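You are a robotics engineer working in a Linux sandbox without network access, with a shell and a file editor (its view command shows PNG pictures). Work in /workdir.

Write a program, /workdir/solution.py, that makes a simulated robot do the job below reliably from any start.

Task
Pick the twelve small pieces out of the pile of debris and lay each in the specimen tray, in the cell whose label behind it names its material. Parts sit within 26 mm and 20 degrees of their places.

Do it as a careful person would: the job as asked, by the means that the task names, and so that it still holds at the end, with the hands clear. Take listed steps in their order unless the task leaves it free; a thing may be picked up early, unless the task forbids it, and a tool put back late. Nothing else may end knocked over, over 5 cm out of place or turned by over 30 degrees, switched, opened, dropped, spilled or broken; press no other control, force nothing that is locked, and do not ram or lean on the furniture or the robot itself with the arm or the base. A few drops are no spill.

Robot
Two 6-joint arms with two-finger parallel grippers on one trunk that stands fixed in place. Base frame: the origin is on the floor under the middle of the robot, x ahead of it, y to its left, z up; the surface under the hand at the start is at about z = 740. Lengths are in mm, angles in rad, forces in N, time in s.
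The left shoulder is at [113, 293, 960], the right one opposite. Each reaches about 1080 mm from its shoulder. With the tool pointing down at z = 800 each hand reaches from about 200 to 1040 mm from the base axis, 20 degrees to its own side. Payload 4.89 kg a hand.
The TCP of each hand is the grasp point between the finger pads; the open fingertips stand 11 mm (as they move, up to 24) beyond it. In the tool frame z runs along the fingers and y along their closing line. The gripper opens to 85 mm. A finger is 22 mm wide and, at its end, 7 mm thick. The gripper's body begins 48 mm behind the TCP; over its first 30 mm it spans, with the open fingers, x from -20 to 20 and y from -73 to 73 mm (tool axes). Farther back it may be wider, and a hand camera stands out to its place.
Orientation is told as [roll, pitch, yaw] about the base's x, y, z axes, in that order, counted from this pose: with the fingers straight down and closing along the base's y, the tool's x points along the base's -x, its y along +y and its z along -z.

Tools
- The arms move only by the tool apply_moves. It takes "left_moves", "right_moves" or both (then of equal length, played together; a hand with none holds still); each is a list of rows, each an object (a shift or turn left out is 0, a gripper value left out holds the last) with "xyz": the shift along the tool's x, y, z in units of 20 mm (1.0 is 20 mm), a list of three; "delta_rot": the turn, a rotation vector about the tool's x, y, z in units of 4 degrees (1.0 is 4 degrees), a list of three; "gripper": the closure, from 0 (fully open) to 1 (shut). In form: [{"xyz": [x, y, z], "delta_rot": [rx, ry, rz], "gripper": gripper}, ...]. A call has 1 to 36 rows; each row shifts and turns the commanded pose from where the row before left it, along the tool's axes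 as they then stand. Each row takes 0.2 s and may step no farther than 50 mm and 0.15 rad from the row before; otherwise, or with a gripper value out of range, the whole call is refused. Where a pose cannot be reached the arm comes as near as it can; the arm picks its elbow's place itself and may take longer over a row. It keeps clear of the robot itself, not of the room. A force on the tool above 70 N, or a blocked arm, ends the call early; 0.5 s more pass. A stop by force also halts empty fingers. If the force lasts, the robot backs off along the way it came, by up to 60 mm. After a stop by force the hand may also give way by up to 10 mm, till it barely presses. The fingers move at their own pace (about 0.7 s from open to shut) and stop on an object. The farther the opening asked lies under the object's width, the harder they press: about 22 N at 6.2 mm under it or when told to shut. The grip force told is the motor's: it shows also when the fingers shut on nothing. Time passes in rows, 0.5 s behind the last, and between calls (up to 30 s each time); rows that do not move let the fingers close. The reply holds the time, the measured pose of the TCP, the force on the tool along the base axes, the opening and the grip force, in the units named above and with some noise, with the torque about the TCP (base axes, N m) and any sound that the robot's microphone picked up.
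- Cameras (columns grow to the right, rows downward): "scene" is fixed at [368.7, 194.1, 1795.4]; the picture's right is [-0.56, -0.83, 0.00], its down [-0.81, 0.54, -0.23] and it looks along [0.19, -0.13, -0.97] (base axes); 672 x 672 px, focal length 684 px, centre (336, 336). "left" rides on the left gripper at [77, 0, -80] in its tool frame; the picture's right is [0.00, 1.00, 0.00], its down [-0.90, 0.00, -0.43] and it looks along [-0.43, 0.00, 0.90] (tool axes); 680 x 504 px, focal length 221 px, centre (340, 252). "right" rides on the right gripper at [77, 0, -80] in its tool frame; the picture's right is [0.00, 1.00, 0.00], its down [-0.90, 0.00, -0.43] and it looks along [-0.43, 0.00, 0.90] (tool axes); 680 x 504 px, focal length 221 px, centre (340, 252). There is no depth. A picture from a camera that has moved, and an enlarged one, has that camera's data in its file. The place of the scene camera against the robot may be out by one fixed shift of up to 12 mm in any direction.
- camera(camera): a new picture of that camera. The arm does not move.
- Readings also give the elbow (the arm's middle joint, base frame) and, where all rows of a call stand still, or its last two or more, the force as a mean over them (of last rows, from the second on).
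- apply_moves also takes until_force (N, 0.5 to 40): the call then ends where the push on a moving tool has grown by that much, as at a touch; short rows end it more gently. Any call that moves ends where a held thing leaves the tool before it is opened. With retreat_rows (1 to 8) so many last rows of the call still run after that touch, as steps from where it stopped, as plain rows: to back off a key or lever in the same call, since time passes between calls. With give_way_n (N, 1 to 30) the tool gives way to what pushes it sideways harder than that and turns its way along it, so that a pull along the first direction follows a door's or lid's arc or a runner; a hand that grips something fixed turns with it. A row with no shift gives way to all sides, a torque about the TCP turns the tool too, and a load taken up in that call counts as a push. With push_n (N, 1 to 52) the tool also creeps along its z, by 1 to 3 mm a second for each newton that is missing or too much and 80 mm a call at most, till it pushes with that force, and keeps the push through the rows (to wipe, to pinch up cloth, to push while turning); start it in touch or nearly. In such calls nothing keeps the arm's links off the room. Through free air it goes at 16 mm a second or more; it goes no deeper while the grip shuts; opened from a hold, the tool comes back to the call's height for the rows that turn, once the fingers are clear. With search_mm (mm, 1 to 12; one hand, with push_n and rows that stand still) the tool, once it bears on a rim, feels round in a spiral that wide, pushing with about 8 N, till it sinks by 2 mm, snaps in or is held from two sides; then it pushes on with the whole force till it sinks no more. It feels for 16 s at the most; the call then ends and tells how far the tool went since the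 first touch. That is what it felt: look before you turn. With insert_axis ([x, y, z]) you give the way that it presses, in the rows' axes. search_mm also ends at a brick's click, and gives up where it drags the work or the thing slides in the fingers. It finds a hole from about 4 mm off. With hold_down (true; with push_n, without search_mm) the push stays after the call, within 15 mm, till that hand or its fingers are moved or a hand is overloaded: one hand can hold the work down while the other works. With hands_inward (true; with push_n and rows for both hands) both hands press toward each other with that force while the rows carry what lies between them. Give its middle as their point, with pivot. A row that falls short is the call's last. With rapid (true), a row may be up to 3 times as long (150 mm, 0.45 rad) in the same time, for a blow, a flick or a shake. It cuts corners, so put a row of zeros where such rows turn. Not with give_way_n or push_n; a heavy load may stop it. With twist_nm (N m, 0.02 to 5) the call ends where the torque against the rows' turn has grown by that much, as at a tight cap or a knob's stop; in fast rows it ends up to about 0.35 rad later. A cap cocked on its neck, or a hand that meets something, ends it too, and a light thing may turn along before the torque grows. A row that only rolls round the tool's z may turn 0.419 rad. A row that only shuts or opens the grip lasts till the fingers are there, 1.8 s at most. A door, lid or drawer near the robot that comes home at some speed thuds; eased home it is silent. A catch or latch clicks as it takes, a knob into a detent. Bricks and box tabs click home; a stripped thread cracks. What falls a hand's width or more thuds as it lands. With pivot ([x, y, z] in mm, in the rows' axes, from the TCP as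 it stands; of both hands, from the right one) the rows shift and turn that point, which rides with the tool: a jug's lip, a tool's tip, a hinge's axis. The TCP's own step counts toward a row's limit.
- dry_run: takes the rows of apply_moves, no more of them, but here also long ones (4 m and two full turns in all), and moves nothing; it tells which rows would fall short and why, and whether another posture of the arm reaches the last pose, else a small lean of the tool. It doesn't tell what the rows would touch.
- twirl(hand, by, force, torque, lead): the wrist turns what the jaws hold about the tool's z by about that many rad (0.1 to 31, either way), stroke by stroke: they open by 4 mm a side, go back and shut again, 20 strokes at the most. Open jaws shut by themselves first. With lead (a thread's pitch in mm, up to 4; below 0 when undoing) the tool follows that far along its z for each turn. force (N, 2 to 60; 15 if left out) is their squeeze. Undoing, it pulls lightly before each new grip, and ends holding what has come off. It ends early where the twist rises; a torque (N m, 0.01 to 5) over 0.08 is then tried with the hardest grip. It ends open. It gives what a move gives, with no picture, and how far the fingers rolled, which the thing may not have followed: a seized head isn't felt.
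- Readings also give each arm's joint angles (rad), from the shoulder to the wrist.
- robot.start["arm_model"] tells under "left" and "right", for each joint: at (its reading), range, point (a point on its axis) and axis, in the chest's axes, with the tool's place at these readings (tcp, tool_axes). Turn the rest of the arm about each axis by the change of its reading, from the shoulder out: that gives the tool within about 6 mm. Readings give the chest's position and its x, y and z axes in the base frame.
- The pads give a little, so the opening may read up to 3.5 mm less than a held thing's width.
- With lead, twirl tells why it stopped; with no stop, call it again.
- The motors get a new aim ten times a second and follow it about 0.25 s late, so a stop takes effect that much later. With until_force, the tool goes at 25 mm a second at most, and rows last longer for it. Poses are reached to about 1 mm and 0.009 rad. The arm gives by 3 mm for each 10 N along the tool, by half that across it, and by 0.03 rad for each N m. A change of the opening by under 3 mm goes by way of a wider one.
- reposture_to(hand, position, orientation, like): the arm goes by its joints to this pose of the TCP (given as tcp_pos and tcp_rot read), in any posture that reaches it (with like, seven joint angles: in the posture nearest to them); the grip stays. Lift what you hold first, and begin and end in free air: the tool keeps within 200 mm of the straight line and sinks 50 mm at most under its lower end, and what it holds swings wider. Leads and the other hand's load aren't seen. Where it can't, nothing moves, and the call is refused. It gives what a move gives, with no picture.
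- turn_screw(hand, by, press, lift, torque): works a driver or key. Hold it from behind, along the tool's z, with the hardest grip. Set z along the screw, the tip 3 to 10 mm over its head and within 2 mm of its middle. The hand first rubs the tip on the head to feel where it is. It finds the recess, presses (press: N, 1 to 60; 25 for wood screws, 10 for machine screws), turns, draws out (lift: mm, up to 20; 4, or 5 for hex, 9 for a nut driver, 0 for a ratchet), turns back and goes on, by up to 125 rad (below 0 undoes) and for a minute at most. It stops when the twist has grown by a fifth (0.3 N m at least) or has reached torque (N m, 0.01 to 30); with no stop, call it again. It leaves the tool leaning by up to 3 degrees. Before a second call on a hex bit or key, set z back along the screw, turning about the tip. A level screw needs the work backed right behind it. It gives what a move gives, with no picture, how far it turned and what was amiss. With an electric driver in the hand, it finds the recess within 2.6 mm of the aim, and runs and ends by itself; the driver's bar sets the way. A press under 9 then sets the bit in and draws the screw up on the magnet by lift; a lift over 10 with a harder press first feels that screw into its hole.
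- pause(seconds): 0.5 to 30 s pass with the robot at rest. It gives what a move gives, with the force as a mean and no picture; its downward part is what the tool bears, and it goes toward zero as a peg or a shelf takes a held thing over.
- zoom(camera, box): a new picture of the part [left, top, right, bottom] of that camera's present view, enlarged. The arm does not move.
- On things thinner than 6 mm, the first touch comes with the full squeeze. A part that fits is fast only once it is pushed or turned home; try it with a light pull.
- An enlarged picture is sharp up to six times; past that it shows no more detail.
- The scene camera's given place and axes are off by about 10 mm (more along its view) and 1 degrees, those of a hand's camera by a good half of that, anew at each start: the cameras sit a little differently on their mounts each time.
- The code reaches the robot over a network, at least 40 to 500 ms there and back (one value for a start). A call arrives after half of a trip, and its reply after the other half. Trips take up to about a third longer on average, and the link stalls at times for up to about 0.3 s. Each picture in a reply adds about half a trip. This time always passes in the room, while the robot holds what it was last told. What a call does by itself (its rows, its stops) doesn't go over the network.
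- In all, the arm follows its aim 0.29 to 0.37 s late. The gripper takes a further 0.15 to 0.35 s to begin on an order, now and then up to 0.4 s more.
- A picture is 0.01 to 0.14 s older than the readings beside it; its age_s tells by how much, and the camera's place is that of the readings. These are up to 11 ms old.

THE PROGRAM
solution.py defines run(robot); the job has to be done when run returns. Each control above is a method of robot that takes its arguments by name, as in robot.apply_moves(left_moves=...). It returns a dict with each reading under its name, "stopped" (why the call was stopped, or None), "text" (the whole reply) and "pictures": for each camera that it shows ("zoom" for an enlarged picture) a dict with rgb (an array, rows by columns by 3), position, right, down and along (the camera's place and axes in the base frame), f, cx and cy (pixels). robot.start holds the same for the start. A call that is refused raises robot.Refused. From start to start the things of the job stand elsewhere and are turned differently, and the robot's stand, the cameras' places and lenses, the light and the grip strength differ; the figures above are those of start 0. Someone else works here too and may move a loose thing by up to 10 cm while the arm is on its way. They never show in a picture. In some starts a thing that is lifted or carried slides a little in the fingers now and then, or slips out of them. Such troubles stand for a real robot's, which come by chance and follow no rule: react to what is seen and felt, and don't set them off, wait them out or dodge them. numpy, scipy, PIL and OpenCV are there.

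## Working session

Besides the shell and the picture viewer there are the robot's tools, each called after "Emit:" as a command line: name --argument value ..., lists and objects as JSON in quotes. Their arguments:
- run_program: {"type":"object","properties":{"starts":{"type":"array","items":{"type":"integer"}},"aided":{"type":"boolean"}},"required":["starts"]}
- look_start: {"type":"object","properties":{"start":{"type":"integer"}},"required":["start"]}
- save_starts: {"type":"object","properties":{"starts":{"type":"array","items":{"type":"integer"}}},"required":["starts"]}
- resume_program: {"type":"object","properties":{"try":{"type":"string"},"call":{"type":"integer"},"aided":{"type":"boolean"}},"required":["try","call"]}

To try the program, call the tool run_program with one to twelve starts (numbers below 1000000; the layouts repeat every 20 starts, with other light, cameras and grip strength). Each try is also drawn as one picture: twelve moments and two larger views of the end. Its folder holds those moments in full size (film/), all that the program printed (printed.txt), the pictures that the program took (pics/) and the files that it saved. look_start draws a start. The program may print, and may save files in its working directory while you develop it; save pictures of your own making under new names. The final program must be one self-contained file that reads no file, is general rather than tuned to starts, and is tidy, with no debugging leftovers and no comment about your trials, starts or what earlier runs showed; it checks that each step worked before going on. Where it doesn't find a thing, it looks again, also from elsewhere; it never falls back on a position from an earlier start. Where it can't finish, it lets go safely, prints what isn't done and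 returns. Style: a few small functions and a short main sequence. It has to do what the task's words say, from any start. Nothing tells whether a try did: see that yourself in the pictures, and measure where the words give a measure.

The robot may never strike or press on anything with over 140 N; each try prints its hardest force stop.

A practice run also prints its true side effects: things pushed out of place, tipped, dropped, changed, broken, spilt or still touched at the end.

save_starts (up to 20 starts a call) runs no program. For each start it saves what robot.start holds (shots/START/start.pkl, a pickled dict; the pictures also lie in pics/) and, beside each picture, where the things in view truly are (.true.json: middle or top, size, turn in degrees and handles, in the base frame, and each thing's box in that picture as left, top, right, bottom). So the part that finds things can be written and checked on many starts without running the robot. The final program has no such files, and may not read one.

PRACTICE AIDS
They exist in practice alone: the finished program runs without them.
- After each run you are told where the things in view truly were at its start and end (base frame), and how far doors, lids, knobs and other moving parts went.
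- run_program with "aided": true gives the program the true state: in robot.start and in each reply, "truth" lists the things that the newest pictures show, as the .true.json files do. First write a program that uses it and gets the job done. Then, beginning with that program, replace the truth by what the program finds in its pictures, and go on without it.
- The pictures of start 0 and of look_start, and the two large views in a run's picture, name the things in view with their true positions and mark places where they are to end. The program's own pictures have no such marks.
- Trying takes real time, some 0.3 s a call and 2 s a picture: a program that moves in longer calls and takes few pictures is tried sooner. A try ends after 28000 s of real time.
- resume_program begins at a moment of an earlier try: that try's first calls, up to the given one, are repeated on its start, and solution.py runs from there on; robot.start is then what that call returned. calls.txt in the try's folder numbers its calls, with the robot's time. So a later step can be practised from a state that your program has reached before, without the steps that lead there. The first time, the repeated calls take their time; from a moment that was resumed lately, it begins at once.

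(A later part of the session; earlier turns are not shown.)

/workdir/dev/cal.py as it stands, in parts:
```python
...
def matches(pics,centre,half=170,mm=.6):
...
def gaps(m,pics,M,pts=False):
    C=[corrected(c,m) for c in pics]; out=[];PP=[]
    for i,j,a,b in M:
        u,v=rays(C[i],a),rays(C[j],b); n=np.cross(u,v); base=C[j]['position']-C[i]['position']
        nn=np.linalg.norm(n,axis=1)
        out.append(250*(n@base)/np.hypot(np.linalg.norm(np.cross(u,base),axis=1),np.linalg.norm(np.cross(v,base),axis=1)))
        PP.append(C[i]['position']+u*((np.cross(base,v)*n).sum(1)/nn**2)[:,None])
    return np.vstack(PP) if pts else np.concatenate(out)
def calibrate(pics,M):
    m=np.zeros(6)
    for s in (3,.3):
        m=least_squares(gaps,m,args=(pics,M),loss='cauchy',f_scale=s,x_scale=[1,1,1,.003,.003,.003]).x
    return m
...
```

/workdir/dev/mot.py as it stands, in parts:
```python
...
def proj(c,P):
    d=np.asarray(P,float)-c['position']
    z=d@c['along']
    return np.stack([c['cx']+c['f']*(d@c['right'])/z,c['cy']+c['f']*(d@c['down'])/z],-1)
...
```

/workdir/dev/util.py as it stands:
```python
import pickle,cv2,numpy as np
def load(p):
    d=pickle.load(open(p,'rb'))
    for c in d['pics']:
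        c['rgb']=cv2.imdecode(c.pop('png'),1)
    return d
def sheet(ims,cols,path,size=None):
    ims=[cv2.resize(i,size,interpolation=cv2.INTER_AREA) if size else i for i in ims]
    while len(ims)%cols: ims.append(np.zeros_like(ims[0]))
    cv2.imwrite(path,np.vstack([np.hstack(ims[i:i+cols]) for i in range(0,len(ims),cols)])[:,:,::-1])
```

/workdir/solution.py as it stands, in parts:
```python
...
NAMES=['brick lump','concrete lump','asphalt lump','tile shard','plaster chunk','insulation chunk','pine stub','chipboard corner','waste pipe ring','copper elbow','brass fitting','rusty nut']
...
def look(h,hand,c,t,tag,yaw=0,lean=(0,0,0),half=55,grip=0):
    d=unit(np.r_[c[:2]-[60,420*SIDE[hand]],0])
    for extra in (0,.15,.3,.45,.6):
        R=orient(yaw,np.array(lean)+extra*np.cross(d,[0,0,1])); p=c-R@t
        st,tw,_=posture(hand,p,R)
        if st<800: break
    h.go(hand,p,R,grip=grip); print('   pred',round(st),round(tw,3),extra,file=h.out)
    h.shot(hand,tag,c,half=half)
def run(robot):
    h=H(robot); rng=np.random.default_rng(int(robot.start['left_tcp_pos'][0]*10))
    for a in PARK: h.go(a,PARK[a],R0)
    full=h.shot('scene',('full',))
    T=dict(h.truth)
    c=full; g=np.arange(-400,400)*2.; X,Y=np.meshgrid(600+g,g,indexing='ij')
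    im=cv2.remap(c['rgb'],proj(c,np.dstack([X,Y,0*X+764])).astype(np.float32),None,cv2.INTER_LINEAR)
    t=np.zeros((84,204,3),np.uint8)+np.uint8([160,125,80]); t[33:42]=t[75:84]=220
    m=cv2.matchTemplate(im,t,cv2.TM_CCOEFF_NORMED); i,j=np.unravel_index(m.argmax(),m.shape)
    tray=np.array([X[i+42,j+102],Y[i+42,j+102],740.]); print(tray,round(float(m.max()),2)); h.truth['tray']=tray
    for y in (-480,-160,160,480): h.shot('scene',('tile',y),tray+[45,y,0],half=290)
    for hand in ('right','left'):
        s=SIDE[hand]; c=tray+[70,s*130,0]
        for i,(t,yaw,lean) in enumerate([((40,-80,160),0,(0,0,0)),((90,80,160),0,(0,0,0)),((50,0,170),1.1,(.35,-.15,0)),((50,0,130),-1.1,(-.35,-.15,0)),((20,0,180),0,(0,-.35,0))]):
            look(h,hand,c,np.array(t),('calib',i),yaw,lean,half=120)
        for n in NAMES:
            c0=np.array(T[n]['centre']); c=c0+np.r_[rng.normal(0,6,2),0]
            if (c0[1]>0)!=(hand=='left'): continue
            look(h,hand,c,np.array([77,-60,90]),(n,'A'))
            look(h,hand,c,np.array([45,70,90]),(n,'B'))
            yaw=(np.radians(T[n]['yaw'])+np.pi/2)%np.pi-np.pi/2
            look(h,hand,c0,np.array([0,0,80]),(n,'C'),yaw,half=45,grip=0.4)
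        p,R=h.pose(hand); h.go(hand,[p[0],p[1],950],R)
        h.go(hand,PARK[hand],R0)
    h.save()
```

Emit:
run_program --starts '[2,9,10,19,4,6]' --aided true

```text
start 2: the program ran to its end; ended at 170 s after 103 calls; force stops 0; side effects: none; picture: runs/005_start2/film.png
truly, at the start (base frame, mm): brick lump middle [464.0, -372.0, 764.0], turned 89.0 degrees; concrete lump middle [516.0, 331.0, 762.0], turned 22.0 degrees; asphalt lump middle [306.0, -401.0, 753.0], turned -65.0 degrees; tile shard middle [515.0, 90.0, 749.0], turned -69.0 degrees; plaster chunk middle [499.0, -72.0, 752.0], turned -113.0 degrees; insulation chunk middle [308.0, 402.0, 756.0], turned -102.0 degrees; pine stub middle [404.0, 348.0, 754.0], turned -172.0 degrees; chipboard corner middle [297.0, -302.0, 749.0], turned 22.0 degrees; waste pipe ring middle [470.0, 1.0, 752.0], turned -90.0 degrees; copper elbow middle [516.0, -248.0, 751.0], turned 69.0 degrees; brass fitting middle [352.0, -480.0, 754.0], turned -123.0 degrees; rusty nut middle [292.0, 291.0, 749.0], turned 13.0 degrees; long pine slat middle [672.0, -200.0, 756.0], turned -74.0 degrees; old slat middle [603.0, -428.0, 776.0], turned -113.0 degrees; old slat middle [705.0, 247.0, 788.0], turned -144.0 degrees; long pine slat middle [674.0, 245.0, 773.0], turned -42.0 degrees
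truly, at the end (base frame, mm): brick lump middle [464.0, -372.0, 764.0], turned 89.0 degrees; concrete lump middle [516.0, 331.0, 762.0], turned 22.0 degrees; asphalt lump middle [306.0, -401.0, 753.0], turned -65.0 degrees; tile shard middle [515.0, 90.0, 749.0], turned -69.0 degrees; plaster chunk middle [499.0, -72.0, 752.0], turned -113.0 degrees; insulation chunk middle [308.0, 402.0, 756.0], turned -102.0 degrees; pine stub middle [404.0, 348.0, 754.0], turned -172.0 degrees; chipboard corner middle [297.0, -302.0, 749.0], turned 22.0 degrees; waste pipe ring middle [470.0, 1.0, 752.0], turned -90.0 degrees; copper elbow middle [516.0, -248.0, 751.0], turned 69.0 degrees; brass fitting middle [352.0, -480.0, 754.0], turned -123.0 degrees; rusty nut middle [292.0, 291.0, 749.0], turned 13.0 degrees; plastic moulding middle [489.0, 477.0, 779.0], turned -115.0 degrees; old slat middle [496.0, 479.0, 770.0], turned -109.0 degrees; plywood slab middle [459.0, 481.0, 758.0], turned -1.0 degrees; faced slab middle [429.0, -568.0, 746.0], turned -151.0 degrees
[796. -32. 740.] 0.5

start 9: the program ran to its end; ended at 156 s after 103 calls; force stops 0; side effects: none; picture: runs/005_start9/film.png
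truly, at the start (base frame, mm): brick lump middle [514.0, -302.0, 755.0], turned 177.0 degrees; concrete lump middle [407.0, 144.0, 763.0], turned -84.0 degrees; asphalt lump middle [317.0, -486.0, 753.0], turned -76.0 degrees; tile shard middle [265.0, 161.0, 749.0], turned -30.0 degrees; plaster chunk middle [526.0, -149.0, 752.0], turned 44.0 degrees; insulation chunk middle [279.0, 259.0, 756.0], turned -66.0 degrees; pine stub middle [478.0, 291.0, 760.0], turned -28.0 degrees; chipboard corner middle [285.0, -401.0, 749.0], turned 9.0 degrees; waste pipe ring middle [503.0, -67.0, 752.0], turned 138.0 degrees; copper elbow middle [503.0, -230.0, 751.0], turned -43.0 degrees; brass fitting middle [395.0, -349.0, 759.0], turned -37.0 degrees; rusty nut middle [297.0, 410.0, 749.0], turned 156.0 degrees; old slat middle [705.0, 197.0, 788.0], turned -144.0 degrees; old slat middle [714.0, 217.0, 773.0], turned -51.0 degrees; old slat middle [603.0, -478.0, 776.0], turned -113.0 degrees; long pine slat middle [674.0, 195.0, 773.0], turned -42.0 degrees
truly, at the end (base frame, mm): brick lump middle [514.0, -302.0, 755.0], turned 177.0 degrees; concrete lump middle [407.0, 144.0, 763.0], turned -84.0 degrees; asphalt lump middle [317.0, -486.0, 753.0], turned -76.0 degrees; tile shard middle [265.0, 161.0, 749.0], turned -30.0 degrees; plaster chunk middle [526.0, -149.0, 752.0], turned 44.0 degrees; insulation chunk middle [279.0, 259.0, 756.0], turned -66.0 degrees; pine stub middle [478.0, 291.0, 760.0], turned -28.0 degrees; chipboard corner middle [285.0, -401.0, 749.0], turned 9.0 degrees; waste pipe ring middle [503.0, -67.0, 752.0], turned 138.0 degrees; copper elbow middle [503.0, -230.0, 751.0], turned -43.0 degrees; brass fitting middle [395.0, -349.0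, 759.0], turned -37.0 degrees; rusty nut middle [297.0, 410.0, 749.0], turned 156.0 degrees; plastic moulding middle [489.0, 427.0, 779.0], turned -115.0 degrees; faced slab middle [429.0, -618.0, 746.0], turned -151.0 degrees; old slat middle [496.0, 429.0, 770.0], turned -109.0 degrees; plywood slab middle [459.0, 431.0, 758.0], turned -1.0 degrees
[804. -64. 740.] 0.61

start 10: the program ran to its end; ended at 131 s after 103 calls; force stops 0; side effects: none; picture: runs/005_start10/film.png
truly, at the start (base frame, mm): brick lump middle [744.0, -428.0, 755.0], turned -140.0 degrees; concrete lump middle [769.0, 327.0, 762.0], turned 144.0 degrees; asphalt lump middle [668.0, -413.0, 753.0], turned -48.0 degrees; tile shard middle [910.0, 124.0, 749.0], turned 27.0 degrees; plaster chunk middle [881.0, 26.0, 752.0], turned 43.0 degrees; insulation chunk middle [652.0, 298.0, 756.0], turned -49.0 degrees; pine stub middle [753.0, 417.0, 752.0], turned 56.0 degrees; chipboard corner middle [684.0, -257.0, 749.0], turned -163.0 degrees; waste pipe ring middle [946.0, 45.0, 752.0], turned -94.0 degrees; copper elbow middle [903.0, -159.0, 751.0], turned 176.0 degrees; brass fitting middle [918.0, -67.0, 754.0], turned 10.0 degrees; rusty nut middle [678.0, 461.0, 749.0], turned 128.0 degrees; plasterboard slab middle [884.0, 319.0, 746.0], turned 0.0 degrees; specimen tray middle [749.0, 0.0, 752.0], turned -90.0 degrees; plywood slab middle [860.0, -308.0, 745.0], turned -170.0 degrees; faced slab middle [830.0, -517.0, 746.0], turned -151.0 degrees
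truly, at the end (base frame, mm): brick lump middle [744.0, -428.0, 755.0], turned -140.0 degrees; concrete lump middle [769.0, 327.0, 762.0], turned 144.0 degrees; asphalt lump middle [668.0, -413.0, 753.0], turned -48.0 degrees; tile shard middle [910.0, 124.0, 749.0], turned 27.0 degrees; plaster chunk middle [881.0, 26.0, 752.0], turned 43.0 degrees; insulation chunk middle [652.0, 298.0, 756.0], turned -49.0 degrees; pine stub middle [753.0, 417.0, 752.0], turned 56.0 degrees; chipboard corner middle [684.0, -257.0, 749.0], turned -163.0 degrees; waste pipe ring middle [946.0, 45.0, 752.0], turned -94.0 degrees; copper elbow middle [903.0, -159.0, 751.0], turned 176.0 degrees; brass fitting middle [918.0, -67.0, 754.0], turned 10.0 degrees; rusty nut middle [678.0, 461.0, 749.0], turned 128.0 degrees
[1226.  -18.  740.] 0.54

start 19: the program ran to its end; ended at 171 s after 103 calls; force stops 0; side effects: none; picture: runs/005_start19/film.png
truly, at the start (base frame, mm): brick lump middle [586.0, -274.0, 764.0], turned 146.0 degrees; concrete lump middle [614.0, 311.0, 768.0], turned 163.0 degrees; asphalt lump middle [376.0, -363.0, 753.0], turned -50.0 degrees; tile shard middle [389.0, 289.0, 749.0], turned -97.0 degrees; plaster chunk middle [580.0, -16.0, 752.0], turned -98.0 degrees; insulation chunk middle [385.0, 461.0, 756.0], turned -87.0 degrees; pine stub middle [638.0, 244.0, 759.0], turned 99.0 degrees; chipboard corner middle [417.0, -270.0, 749.0], turned 79.0 degrees; waste pipe ring middle [603.0, 68.0, 752.0], turned -153.0 degrees; copper elbow middle [612.0, -184.0, 751.0], turned 87.0 degrees; brass fitting middle [461.0, -340.0, 760.0], turned -80.0 degrees; rusty nut middle [346.0, 383.0, 749.0], turned -81.0 degrees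; long pine slat middle [774.0, 295.0, 773.0], turned -42.0 degrees; old slat middle [805.0, 297.0, 788.0], turned -144.0 degrees; old slat middle [814.0, 317.0, 773.0], turned -51.0 degrees; plywood slab middle [792.0, 327.0, 758.0], turned -96.0 degrees
truly, at the end (base frame, mm): brick lump middle [586.0, -274.0, 764.0], turned 146.0 degrees; concrete lump middle [614.0, 311.0, 768.0], turned 163.0 degrees; asphalt lump middle [376.0, -363.0, 753.0], turned -50.0 degrees; tile shard middle [389.0, 289.0, 749.0], turned -97.0 degrees; plaster chunk middle [580.0, -16.0, 752.0], turned -98.0 degrees; insulation chunk middle [385.0, 461.0, 756.0], turned -87.0 degrees; pine stub middle [638.0, 244.0, 759.0], turned 99.0 degrees; chipboard corner middle [417.0, -270.0, 749.0], turned 79.0 degrees; waste pipe ring middle [603.0, 68.0, 752.0], turned -153.0 degrees; copper elbow middle [612.0, -184.0, 751.0], turned 87.0 degrees; brass fitting middle [461.0, -340.0, 760.0], turned -80.0 degrees; rusty nut middle [346.0, 383.0, 749.0], turned -81.0 degrees; plastic moulding middle [589.0, 527.0, 779.0], turned -115.0 degrees; plywood slab middle [559.0, 531.0, 758.0], turned -1.0 degrees; faced slab middle [529.0, -518.0, 746.0], turned -151.0 degrees; old slat middle [596.0, 529.0, 770.0], turned -109.0 degrees
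[476.  10. 740.] 0.58

start 4: the program ran to its end; ended at 147 s after 103 calls; force stops 0; side effects: none; picture: runs/005_start4/film.png
truly, at the start (base frame, mm): brick lump middle [483.0, -259.0, 762.0], turned 156.0 degrees; concrete lump middle [405.0, 272.0, 763.0], turned -69.0 degrees; asphalt lump middle [294.0, -427.0, 753.0], turned 136.0 degrees; tile shard middle [514.0, 146.0, 749.0], turned 149.0 degrees; plaster chunk middle [490.0, -17.0, 752.0], turned 68.0 degrees; insulation chunk middle [269.0, 425.0, 756.0], turned -26.0 degrees; pine stub middle [531.0, 241.0, 752.0], turned 48.0 degrees; chipboard corner middle [290.0, -298.0, 749.0], turned -74.0 degrees; waste pipe ring middle [532.0, 64.0, 752.0], turned -87.0 degrees; copper elbow middle [477.0, -87.0, 751.0], turned 2.0 degrees; brass fitting middle [353.0, -312.0, 754.0], turned 29.0 degrees; rusty nut middle [278.0, 255.0, 749.0], turned 176.0 degrees; hardboard slab middle [641.0, 160.0, 761.0], turned -119.0 degrees; long pine slat middle [673.0, 182.0, 770.0], turned -152.0 degrees; long pine slat middle [616.0, 120.0, 749.0], turned -87.0 degrees; plastic moulding middle [667.0, 108.0, 755.0], turned -83.0 degrees
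truly, at the end (base frame, mm): brick lump middle [483.0, -259.0, 762.0], turned 156.0 degrees; concrete lump middle [405.0, 272.0, 763.0], turned -69.0 degrees; asphalt lump middle [294.0, -427.0, 753.0], turned 136.0 degrees; tile shard middle [514.0, 146.0, 749.0], turned 149.0 degrees; plaster chunk middle [490.0, -17.0, 752.0], turned 68.0 degrees; insulation chunk middle [269.0, 425.0, 756.0], turned -26.0 degrees; pine stub middle [531.0, 241.0, 752.0], turned 48.0 degrees; chipboard corner middle [290.0, -298.0, 749.0], turned -74.0 degrees; waste pipe ring middle [532.0, 64.0, 752.0], turned -87.0 degrees; copper elbow middle [477.0, -87.0, 751.0], turned 2.0 degrees; brass fitting middle [353.0, -312.0, 754.0], turned 29.0 degrees; rusty nut middle [278.0, 255.0, 749.0], turned 176.0 degrees; plastic moulding middle [489.0, 527.0, 779.0], turned -115.0 degrees; old slat middle [496.0, 529.0, 770.0], turned -109.0 degrees; plywood slab middle [459.0, 531.0, 758.0], turned -1.0 degrees; faced slab middle [429.0, -518.0, 746.0], turned -151.0 degrees
[346. -10. 740.] 0.68

start 6: the program ran to its end; ended at 168 s after 103 calls; force stops 0; side effects: none; picture: runs/005_start6/film.png
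truly, at the start (base frame, mm): brick lump middle [723.0, -438.0, 761.0], turned 94.0 degrees; concrete lump middle [640.0, 287.0, 755.0], turned 111.0 degrees; asphalt lump middle [618.0, -505.0, 753.0], turned -63.0 degrees; tile shard middle [858.0, 91.0, 749.0], turned -89.0 degrees; plaster chunk middle [891.0, -71.0, 752.0], turned 58.0 degrees; insulation chunk middle [598.0, 369.0, 756.0], turned -170.0 degrees; pine stub middle [658.0, 438.0, 752.0], turned 101.0 degrees; chipboard corner middle [650.0, -348.0, 749.0], turned 4.0 degrees; waste pipe ring middle [825.0, 3.0, 752.0], turned 0.0 degrees; copper elbow middle [876.0, -173.0, 751.0], turned -84.0 degrees; brass fitting middle [863.0, -251.0, 754.0], turned -141.0 degrees; rusty nut middle [692.0, 373.0, 749.0], turned -165.0 degrees; plasterboard slab middle [792.0, 258.0, 746.0], turned -10.0 degrees; specimen tray middle [700.0, -50.0, 752.0], turned -90.0 degrees; plastic moulding middle [839.0, 477.0, 779.0], turned -115.0 degrees; plasterboard slab middle [805.0, 468.0, 746.0], turned -13.0 degrees
truly, at the end (base frame, mm): brick lump middle [723.0, -438.0, 761.0], turned 94.0 degrees; concrete lump middle [640.0, 287.0, 755.0], turned 111.0 degrees; asphalt lump middle [618.0, -505.0, 753.0], turned -63.0 degrees; tile shard middle [858.0, 91.0, 749.0], turned -89.0 degrees; plaster chunk middle [891.0, -71.0, 752.0], turned 58.0 degrees; insulation chunk middle [598.0, 369.0, 756.0], turned -170.0 degrees; pine stub middle [658.0, 438.0, 752.0], turned 101.0 degrees; chipboard corner middle [650.0, -348.0, 749.0], turned 4.0 degrees; waste pipe ring middle [825.0, 3.0, 752.0], turned 0.0 degrees; copper elbow middle [876.0, -173.0, 751.0], turned -84.0 degrees; brass fitting middle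 [863.0, -251.0, 754.0], turned -141.0 degrees; rusty nut middle [692.0, 373.0, 749.0], turned -165.0 degrees
[686. -76. 740.] 0.67
```

```bash
cd /workdir; ls runs; tail -12 runs/*_start10/log.txt; grep -h "^go" runs/00[5-9]*/log.txt runs/010*/log.txt | grep -v None
```

```text
002_start0
003_start0
004_start0
005_start10
005_start19
005_start2
005_start4
005_start6
005_start9
go left [943.7  -7.8 863. ] err [ 0.  -0.4  0.1] [-0.08 -0.2   0.01] None t 113.2 [0.304, 1.18, 0.0, 0.609, 2.241, 1.527, 0.314]
   pred 780 0.313 0.45
go left [924.2  54.2 828.4] err [ 0.6  1.7 -0. ] [ 0.11 -0.09 -0.  ] None t 117.0 [0.244, 1.131, 0.0, 0.726, 2.155, 1.527, 1.751]
   pred 764 1.753 0.3
go left [756.5 520.7 839. ] err [ 0.2 -0.4 -0.4] [ 0.11  0.23 -0.  ] None t 120.9 [-0.333, 0.667, 0.0, 1.478, 2.142, 1.574, -0.333]
   pred 603 -0.335 0
go left [724.5 390.7 839. ] err [ 0.1 -0.3  0.4] [-0.06 -0.11 -0.  ] None t 122.9 [-0.159, 0.588, 0.0, 1.618, 2.206, 1.569, -0.157]
   pred 565 -0.159 0
go left [678. 461. 829.] err [-0.2  0.2  0.1] [-0.12  0.05  0.2 ] None t 125.8 [-0.286, 0.517, 0.0, 1.775, 2.292, 1.569, -1.19]
   pred 517 -1.192 0
go left [677.8 461.2 950. ] err [-1.5 -0.3 -0.6] [0. 0. 0.] None t 127.8 [-0.286, 0.356, 0.0, 1.653, 2.011, 1.569, -1.19]
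go left [ 380  560 1130] err [1.6 0.9 0.4] [ 0.   -0.17  0.  ] None t 130.8 [-0.806, -0.405, 0.0, 1.92, 1.517, 1.567, -0.808]grep: runs/010*/log.txt: No such file or directory
```

```bash
cd /workdir/dev; cat > prep.py <<'E'
from cal import *
from util import *
import pickle,glob,sys
for f in sys.argv[1:]:
    d=load(f+'/data.pkl'); tr=d['truth']['tray']; out={}
    for h,s in (('right',-1),('left',1)):
        pp=[c for c in d['pics'] if c['tag'][0]=='calib' and c['cam']==h]
        M=matches(pp,tr+[70,s*130,0]); m=calibrate(pp,M); g=gaps(m,pp,M); P=gaps(m,pp,M,1)[abs(g)<.3]
        hh,e=np.histogram(P[:,2],np.arange(730,775,.5)); 
        print(f,h,len(g),m[:3].round(1),np.degrees(m[3:]).round(2),np.median(abs(g)).round(2),np.median(P[abs(P[:,2]-740)<6,2]).round(1),np.median(P[abs(P[:,2]-764)<4,2]).round(1),np.median(np.array([c['rgb'] for c in pp]).reshape(-1,3),0))
        out[h]=m
    pickle.dump(out,open(f+'/mounts.pkl','wb'))
E
python3 prep.py ../runs/005_* 2>&1 | grep -v -i warn
python3 -c "
from util import *
import glob
ims=[]
for f in sorted(glob.glob('../runs/005_*')):
    d=load(f+'/data.pkl')
    for n in ('concrete lump','pine stub'):
        ims+=[c['rgb'][:,88:592] for c in d['pics'] if c['tag'][0]==n]
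sheet(ims,6,'a.png',(300,300))
"
```

```text
  return _methods._mean(a, axis=axis, dtype=dtype,
  ret = ret.dtype.type(ret / rcount)
../runs/005_start10 right 1189 [ -76.  -125.8   99.5] [-12.57   9.29  11.46] 0.24 739.7 763.3 [85. 77. 64.]
../runs/005_start10 left 2051 [1.7 5.7 5.3] [ 0.56 -0.32 -0.01] 0.06 739.9 764.3 [99. 83. 61.]
../runs/005_start19 right 2442 [-1.3  1.3  3.9] [ 0.04  0.06 -0.28] 0.09 740.4 763.7 [104.  99.  78.]
../runs/005_start19 left 2392 [-2.7 -5.  -4.1] [-0.2   0.07 -0.42] 0.12 740.8 764.3 [113. 101.  78.]
../runs/005_start2 right 262 [-11.7  37.6 -45.6] [-0.58  3.03 -1.66] 8.05 nan nan [87. 82. 71.]
../runs/005_start2 left 116 [  1.5   4.4 -26.9] [-4.09  3.22 -0.35] 4.57 nan 766.1 [85. 81. 67.]
../runs/005_start4 right 2938 [ -2.9   1.1 -15.4] [ 0.07 -0.02 -0.15] 0.06 740.0 763.6 [104.  95.  77.]
../runs/005_start4 left 2451 [-3.   5.6 17. ] [ 0.49  0.05 -0.22] 0.09 741.3 764.6 [90. 81. 66.]
../runs/005_start6 right 2755 [  2.5  -2.  -18.9] [ 0.1  -0.66  0.76] 0.05 739.8 763.2 [80. 79. 71.]
../runs/005_start6 left 3393 [-1.8  3.3 -2.7] [-0.35 -0.02 -0.21] 0.07 740.8 764.5 [95. 89. 76.]
../runs/005_start9 right 218 [ -19.6  106.1 -121.1] [-0.96  3.7  -1.12] 6.22 744.6 nan [77. 73. 63.]
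../runs/005_start9 left 190 [ -6.4  17.  -57.6] [-6.01  0.2   5.49] 4.12 nan nan [74. 69. 57.]
```

View /workdir/dev/a.png

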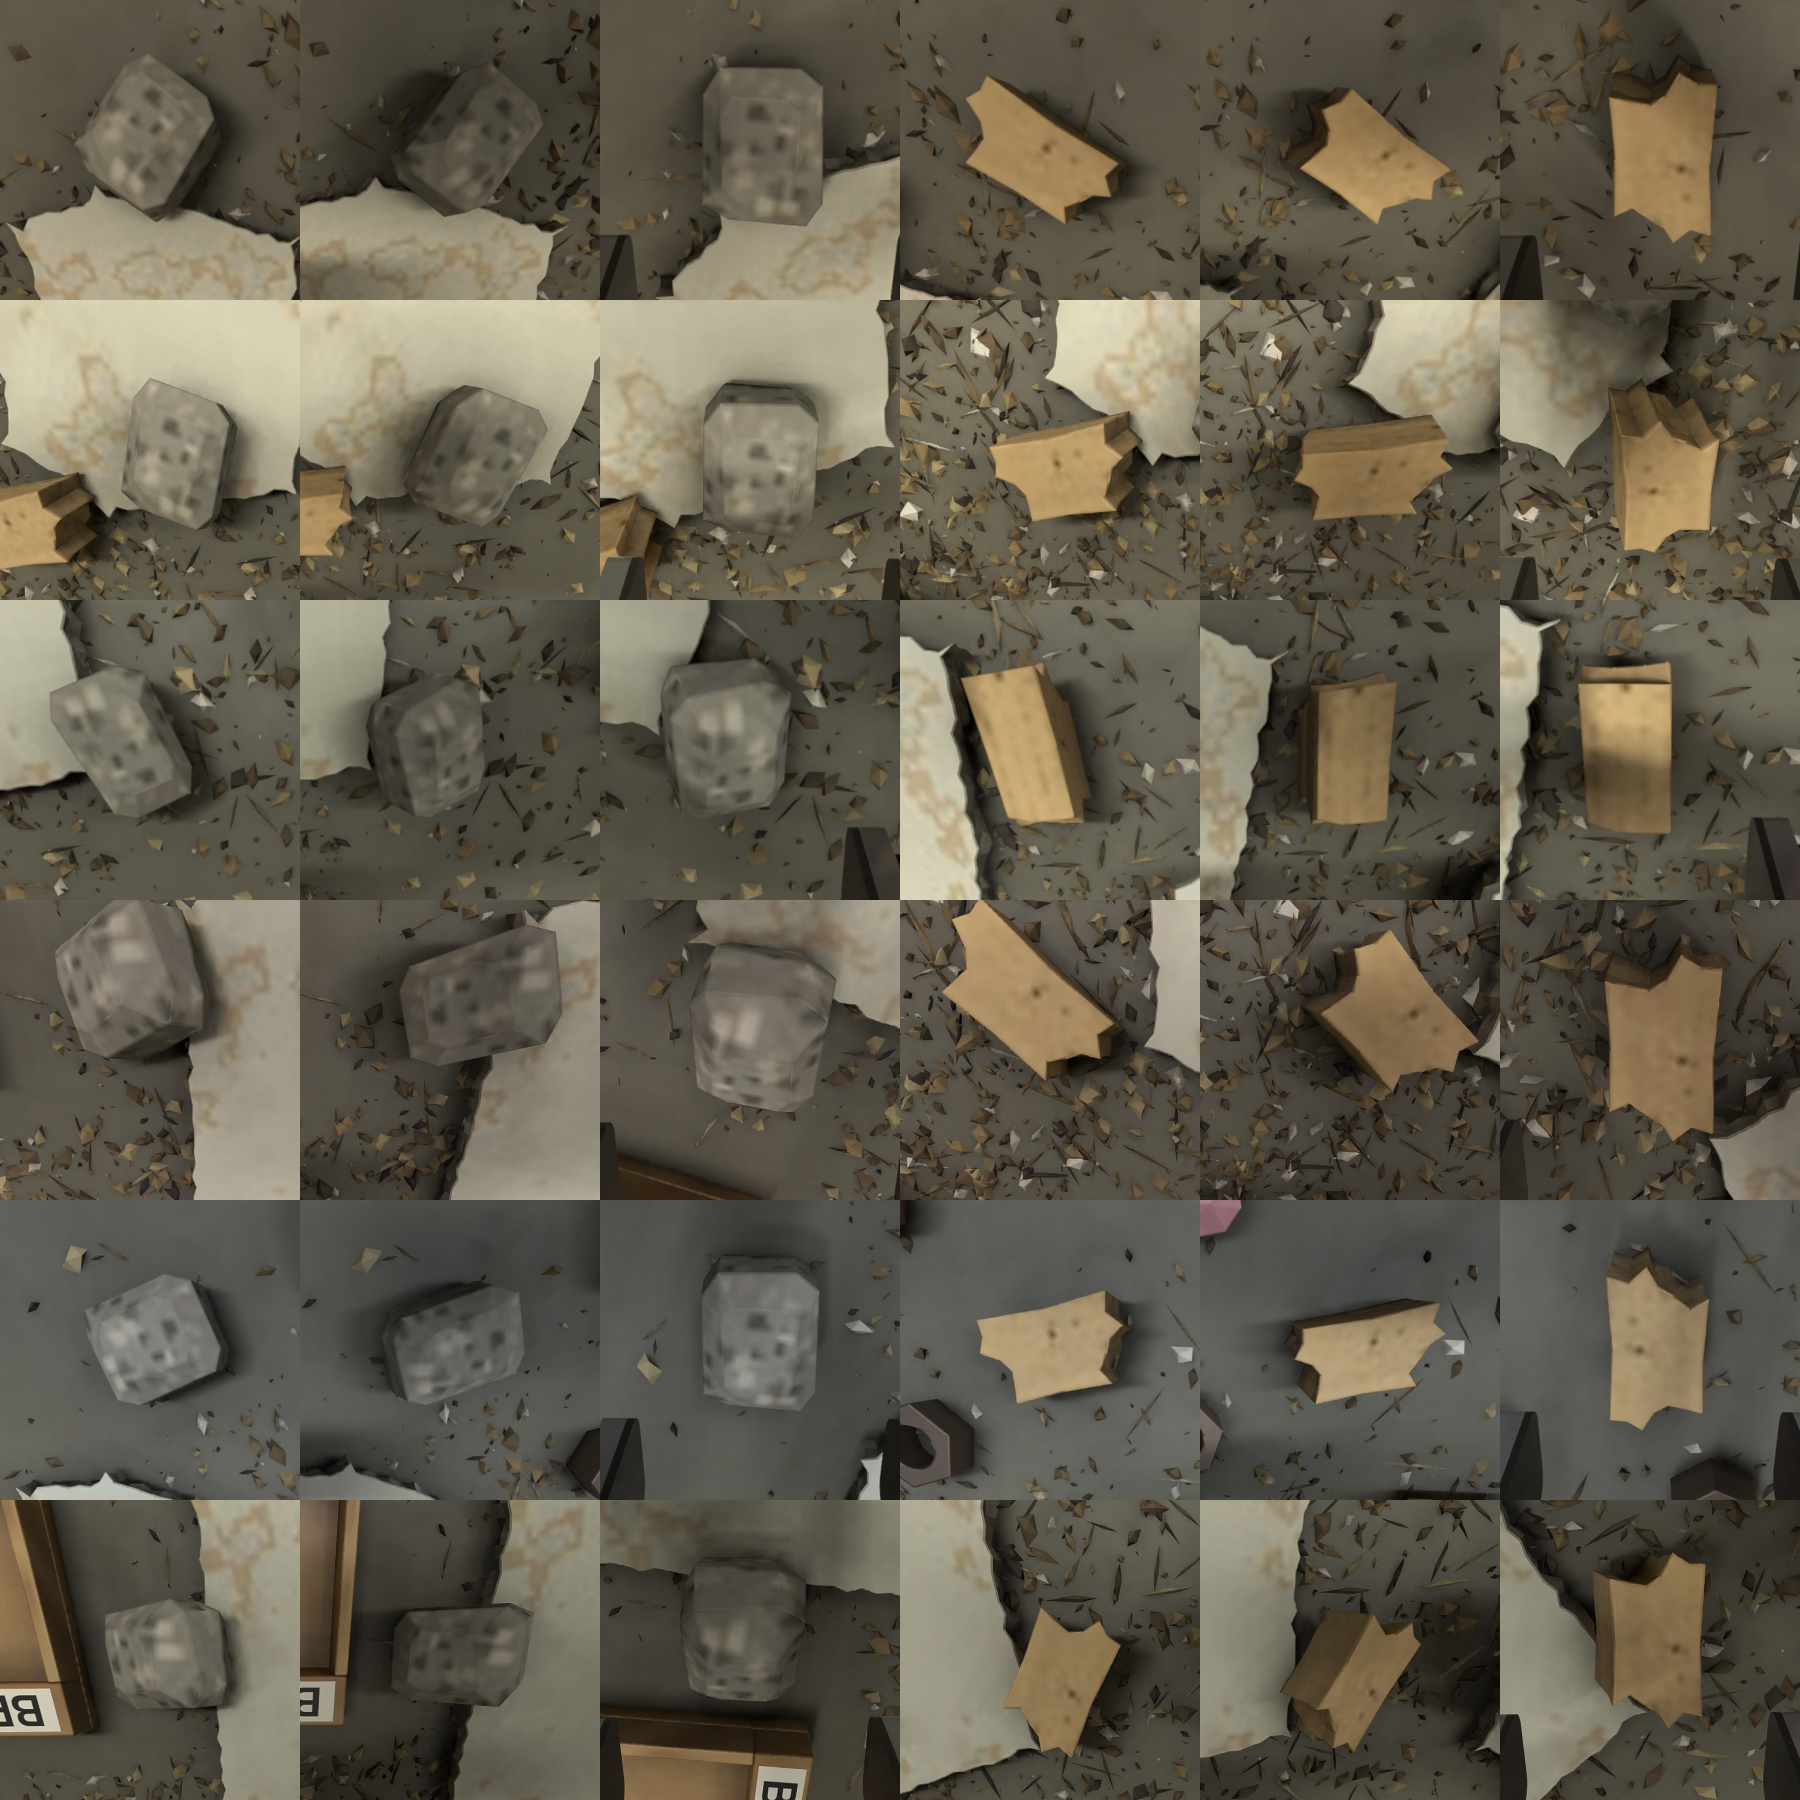

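```bash
cd /workdir/dev; cat > trayf.py <<'E'
LABELS=np.array([(x,y) for x in (74.5,-7.5) for y in 67*(2.5-np.arange(6))])
def spot_tray(c,centre,half,mm,yaws):
    g=np.arange(-half,half,1.); X,Y=np.meshgrid(centre[0]+g,centre[1]+g,indexing='ij')
    im=cv2.remap(c['rgb'][...,2],proj(c,np.dstack([X,Y,0*X+764])).astype(np.float32),None,cv2.INTER_LINEAR,borderMode=cv2.BORDER_REPLICATE)
    im=cv2.resize(np.log(np.float32(cv2.dilate(im,np.ones((3,3))))+20),None,fx=1/mm,fy=1/mm,interpolation=cv2.INTER_AREA)
    t=np.zeros((480,480),np.float32)
    for x,y in LABELS+240: t[round(x-8):round(x+8),round(y-31.5):round(y+31.5)]=1
    t=t-cv2.GaussianBlur(t,(0,0),10); im=im-cv2.GaussianBlur(im,(0,0),10/mm)
    im=im/(np.sqrt(cv2.GaussianBlur(im**2,(0,0),20/mm))+.1)
    best=[]
    for a in yaws:
        k=cv2.resize(cv2.warpAffine(t,cv2.getRotationMatrix2D((239.5,239.5),a,1),(480,480)),None,fx=1/mm,fy=1/mm,interpolation=cv2.INTER_AREA)
        m=cv2.filter2D(im,-1,k/abs(k).sum(),borderType=cv2.BORDER_CONSTANT); i,j=np.unravel_index(m.argmax(),m.shape)
        best.append((float(m.max()),a,centre[0]-half+i*mm,centre[1]-half+j*mm))
    return max(best),best
E
cat > t1.py <<'E'
from util import *
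from mot import *
import glob,time
exec(open('trayf.py').read())
cs=[load(f+'/data.pkl')['pics'][0] for f in sorted(glob.glob('../runs/00[45]_*'))]+[pickle.load(open(f'../shots/{i}/start.pkl','rb'))['pictures']['scene'] for i in range(20)]
for c in cs:
    t=time.time(); b,a=spot_tray(c,(600,0),600,4,np.arange(-44,45,2.)); print(np.round(b,2),round(max(x[0] for x in a if abs(x[1]-b[1])>12),2),round(time.time()-t,1))
E
python3 t1.py
```

```text
[  0.65   0.   460.    48.  ] 0.18 1.2
[ 6.50e-01  0.00e+00  7.56e+02 -4.00e+00] 0.16 0.8
[  0.62   0.   476.    12.  ] 0.24 0.8
[  0.65   0.   340.   -28.  ] 0.18 1.2
[  0.62   0.   344.   -12.  ] 0.19 0.7
[ 6.60e-01  0.00e+00  6.84e+02 -7.60e+01] 0.19 0.8
[  0.59   0.   340.   -84.  ] 0.16 1.1
[  0.65   0.   460.    48.  ] 0.19 0.8
[  0.64   0.   388.   -52.  ] 0.13 0.8
[  0.64   0.   340.   -28.  ] 0.18 1.1
[  0.64   0.   404.   100.  ] 0.17 0.8
[  0.62   0.   344.   -12.  ] 0.34 0.8
[  0.64   0.   572.   -16.  ] 0.14 1.3
[ 4.90e-01  0.00e+00  6.84e+02 -7.60e+01] 0.16 0.8
[  0.57   0.   440.   104.  ] 0.15 0.8
[  0.64   0.   388.    -4.  ] 0.14 1.4
[  0.59   0.   340.   -84.  ] 0.16 0.8
[ 6.60e-01  0.00e+00  7.56e+02 -4.00e+00] 0.15 0.8
[  0.6  -2.  340.   16. ] 0.14 2.4
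[   0.68    0.    412.   -124.  ] 0.21 1.7
[  0.68   0.   408.   -44.  ] 0.17 0.9
[  0.71  -2.   392.    76.  ] 0.13 0.8
[6.50e-01 0.00e+00 6.64e+02 4.00e+00] 0.15 2.3
[  0.6   0.  396.   32. ] 0.12 0.9
[  0.66   0.   376.    44.  ] 0.17 1.0
[ 5.50e-01  0.00e+00  7.12e+02 -5.20e+01] 0.15 2.4
[  0.62   0.   476.     8.  ] 0.24 0.8
```

```bash
cd /workdir; python3 - <<'E'
s=open('solution.py').read()
a=s.index("    c=full; g="); b=s.index("    for y in (-480")
s=s[:a]+"    b,_=spot_tray(full,(600,0),600,4,np.arange(-4,5,2.)); tray=np.array([b[2],b[3],740.]); h.truth['tray']=tray\n"+s[b:]
s=s.replace("def run(robot):",open('dev/trayf.py').read()+"def run(robot):")
s=s.replace("        for n in NAMES:\n            c0","        look(h,hand,tray+[0,0,24],np.array([50,s*-40,190]),('tray',),half=190)\n        for n in NAMES:\n            c0")
open('solution.py','w').write(s); open('dev/collect.py','w').write(s)
E
```

```text
(no output)
```

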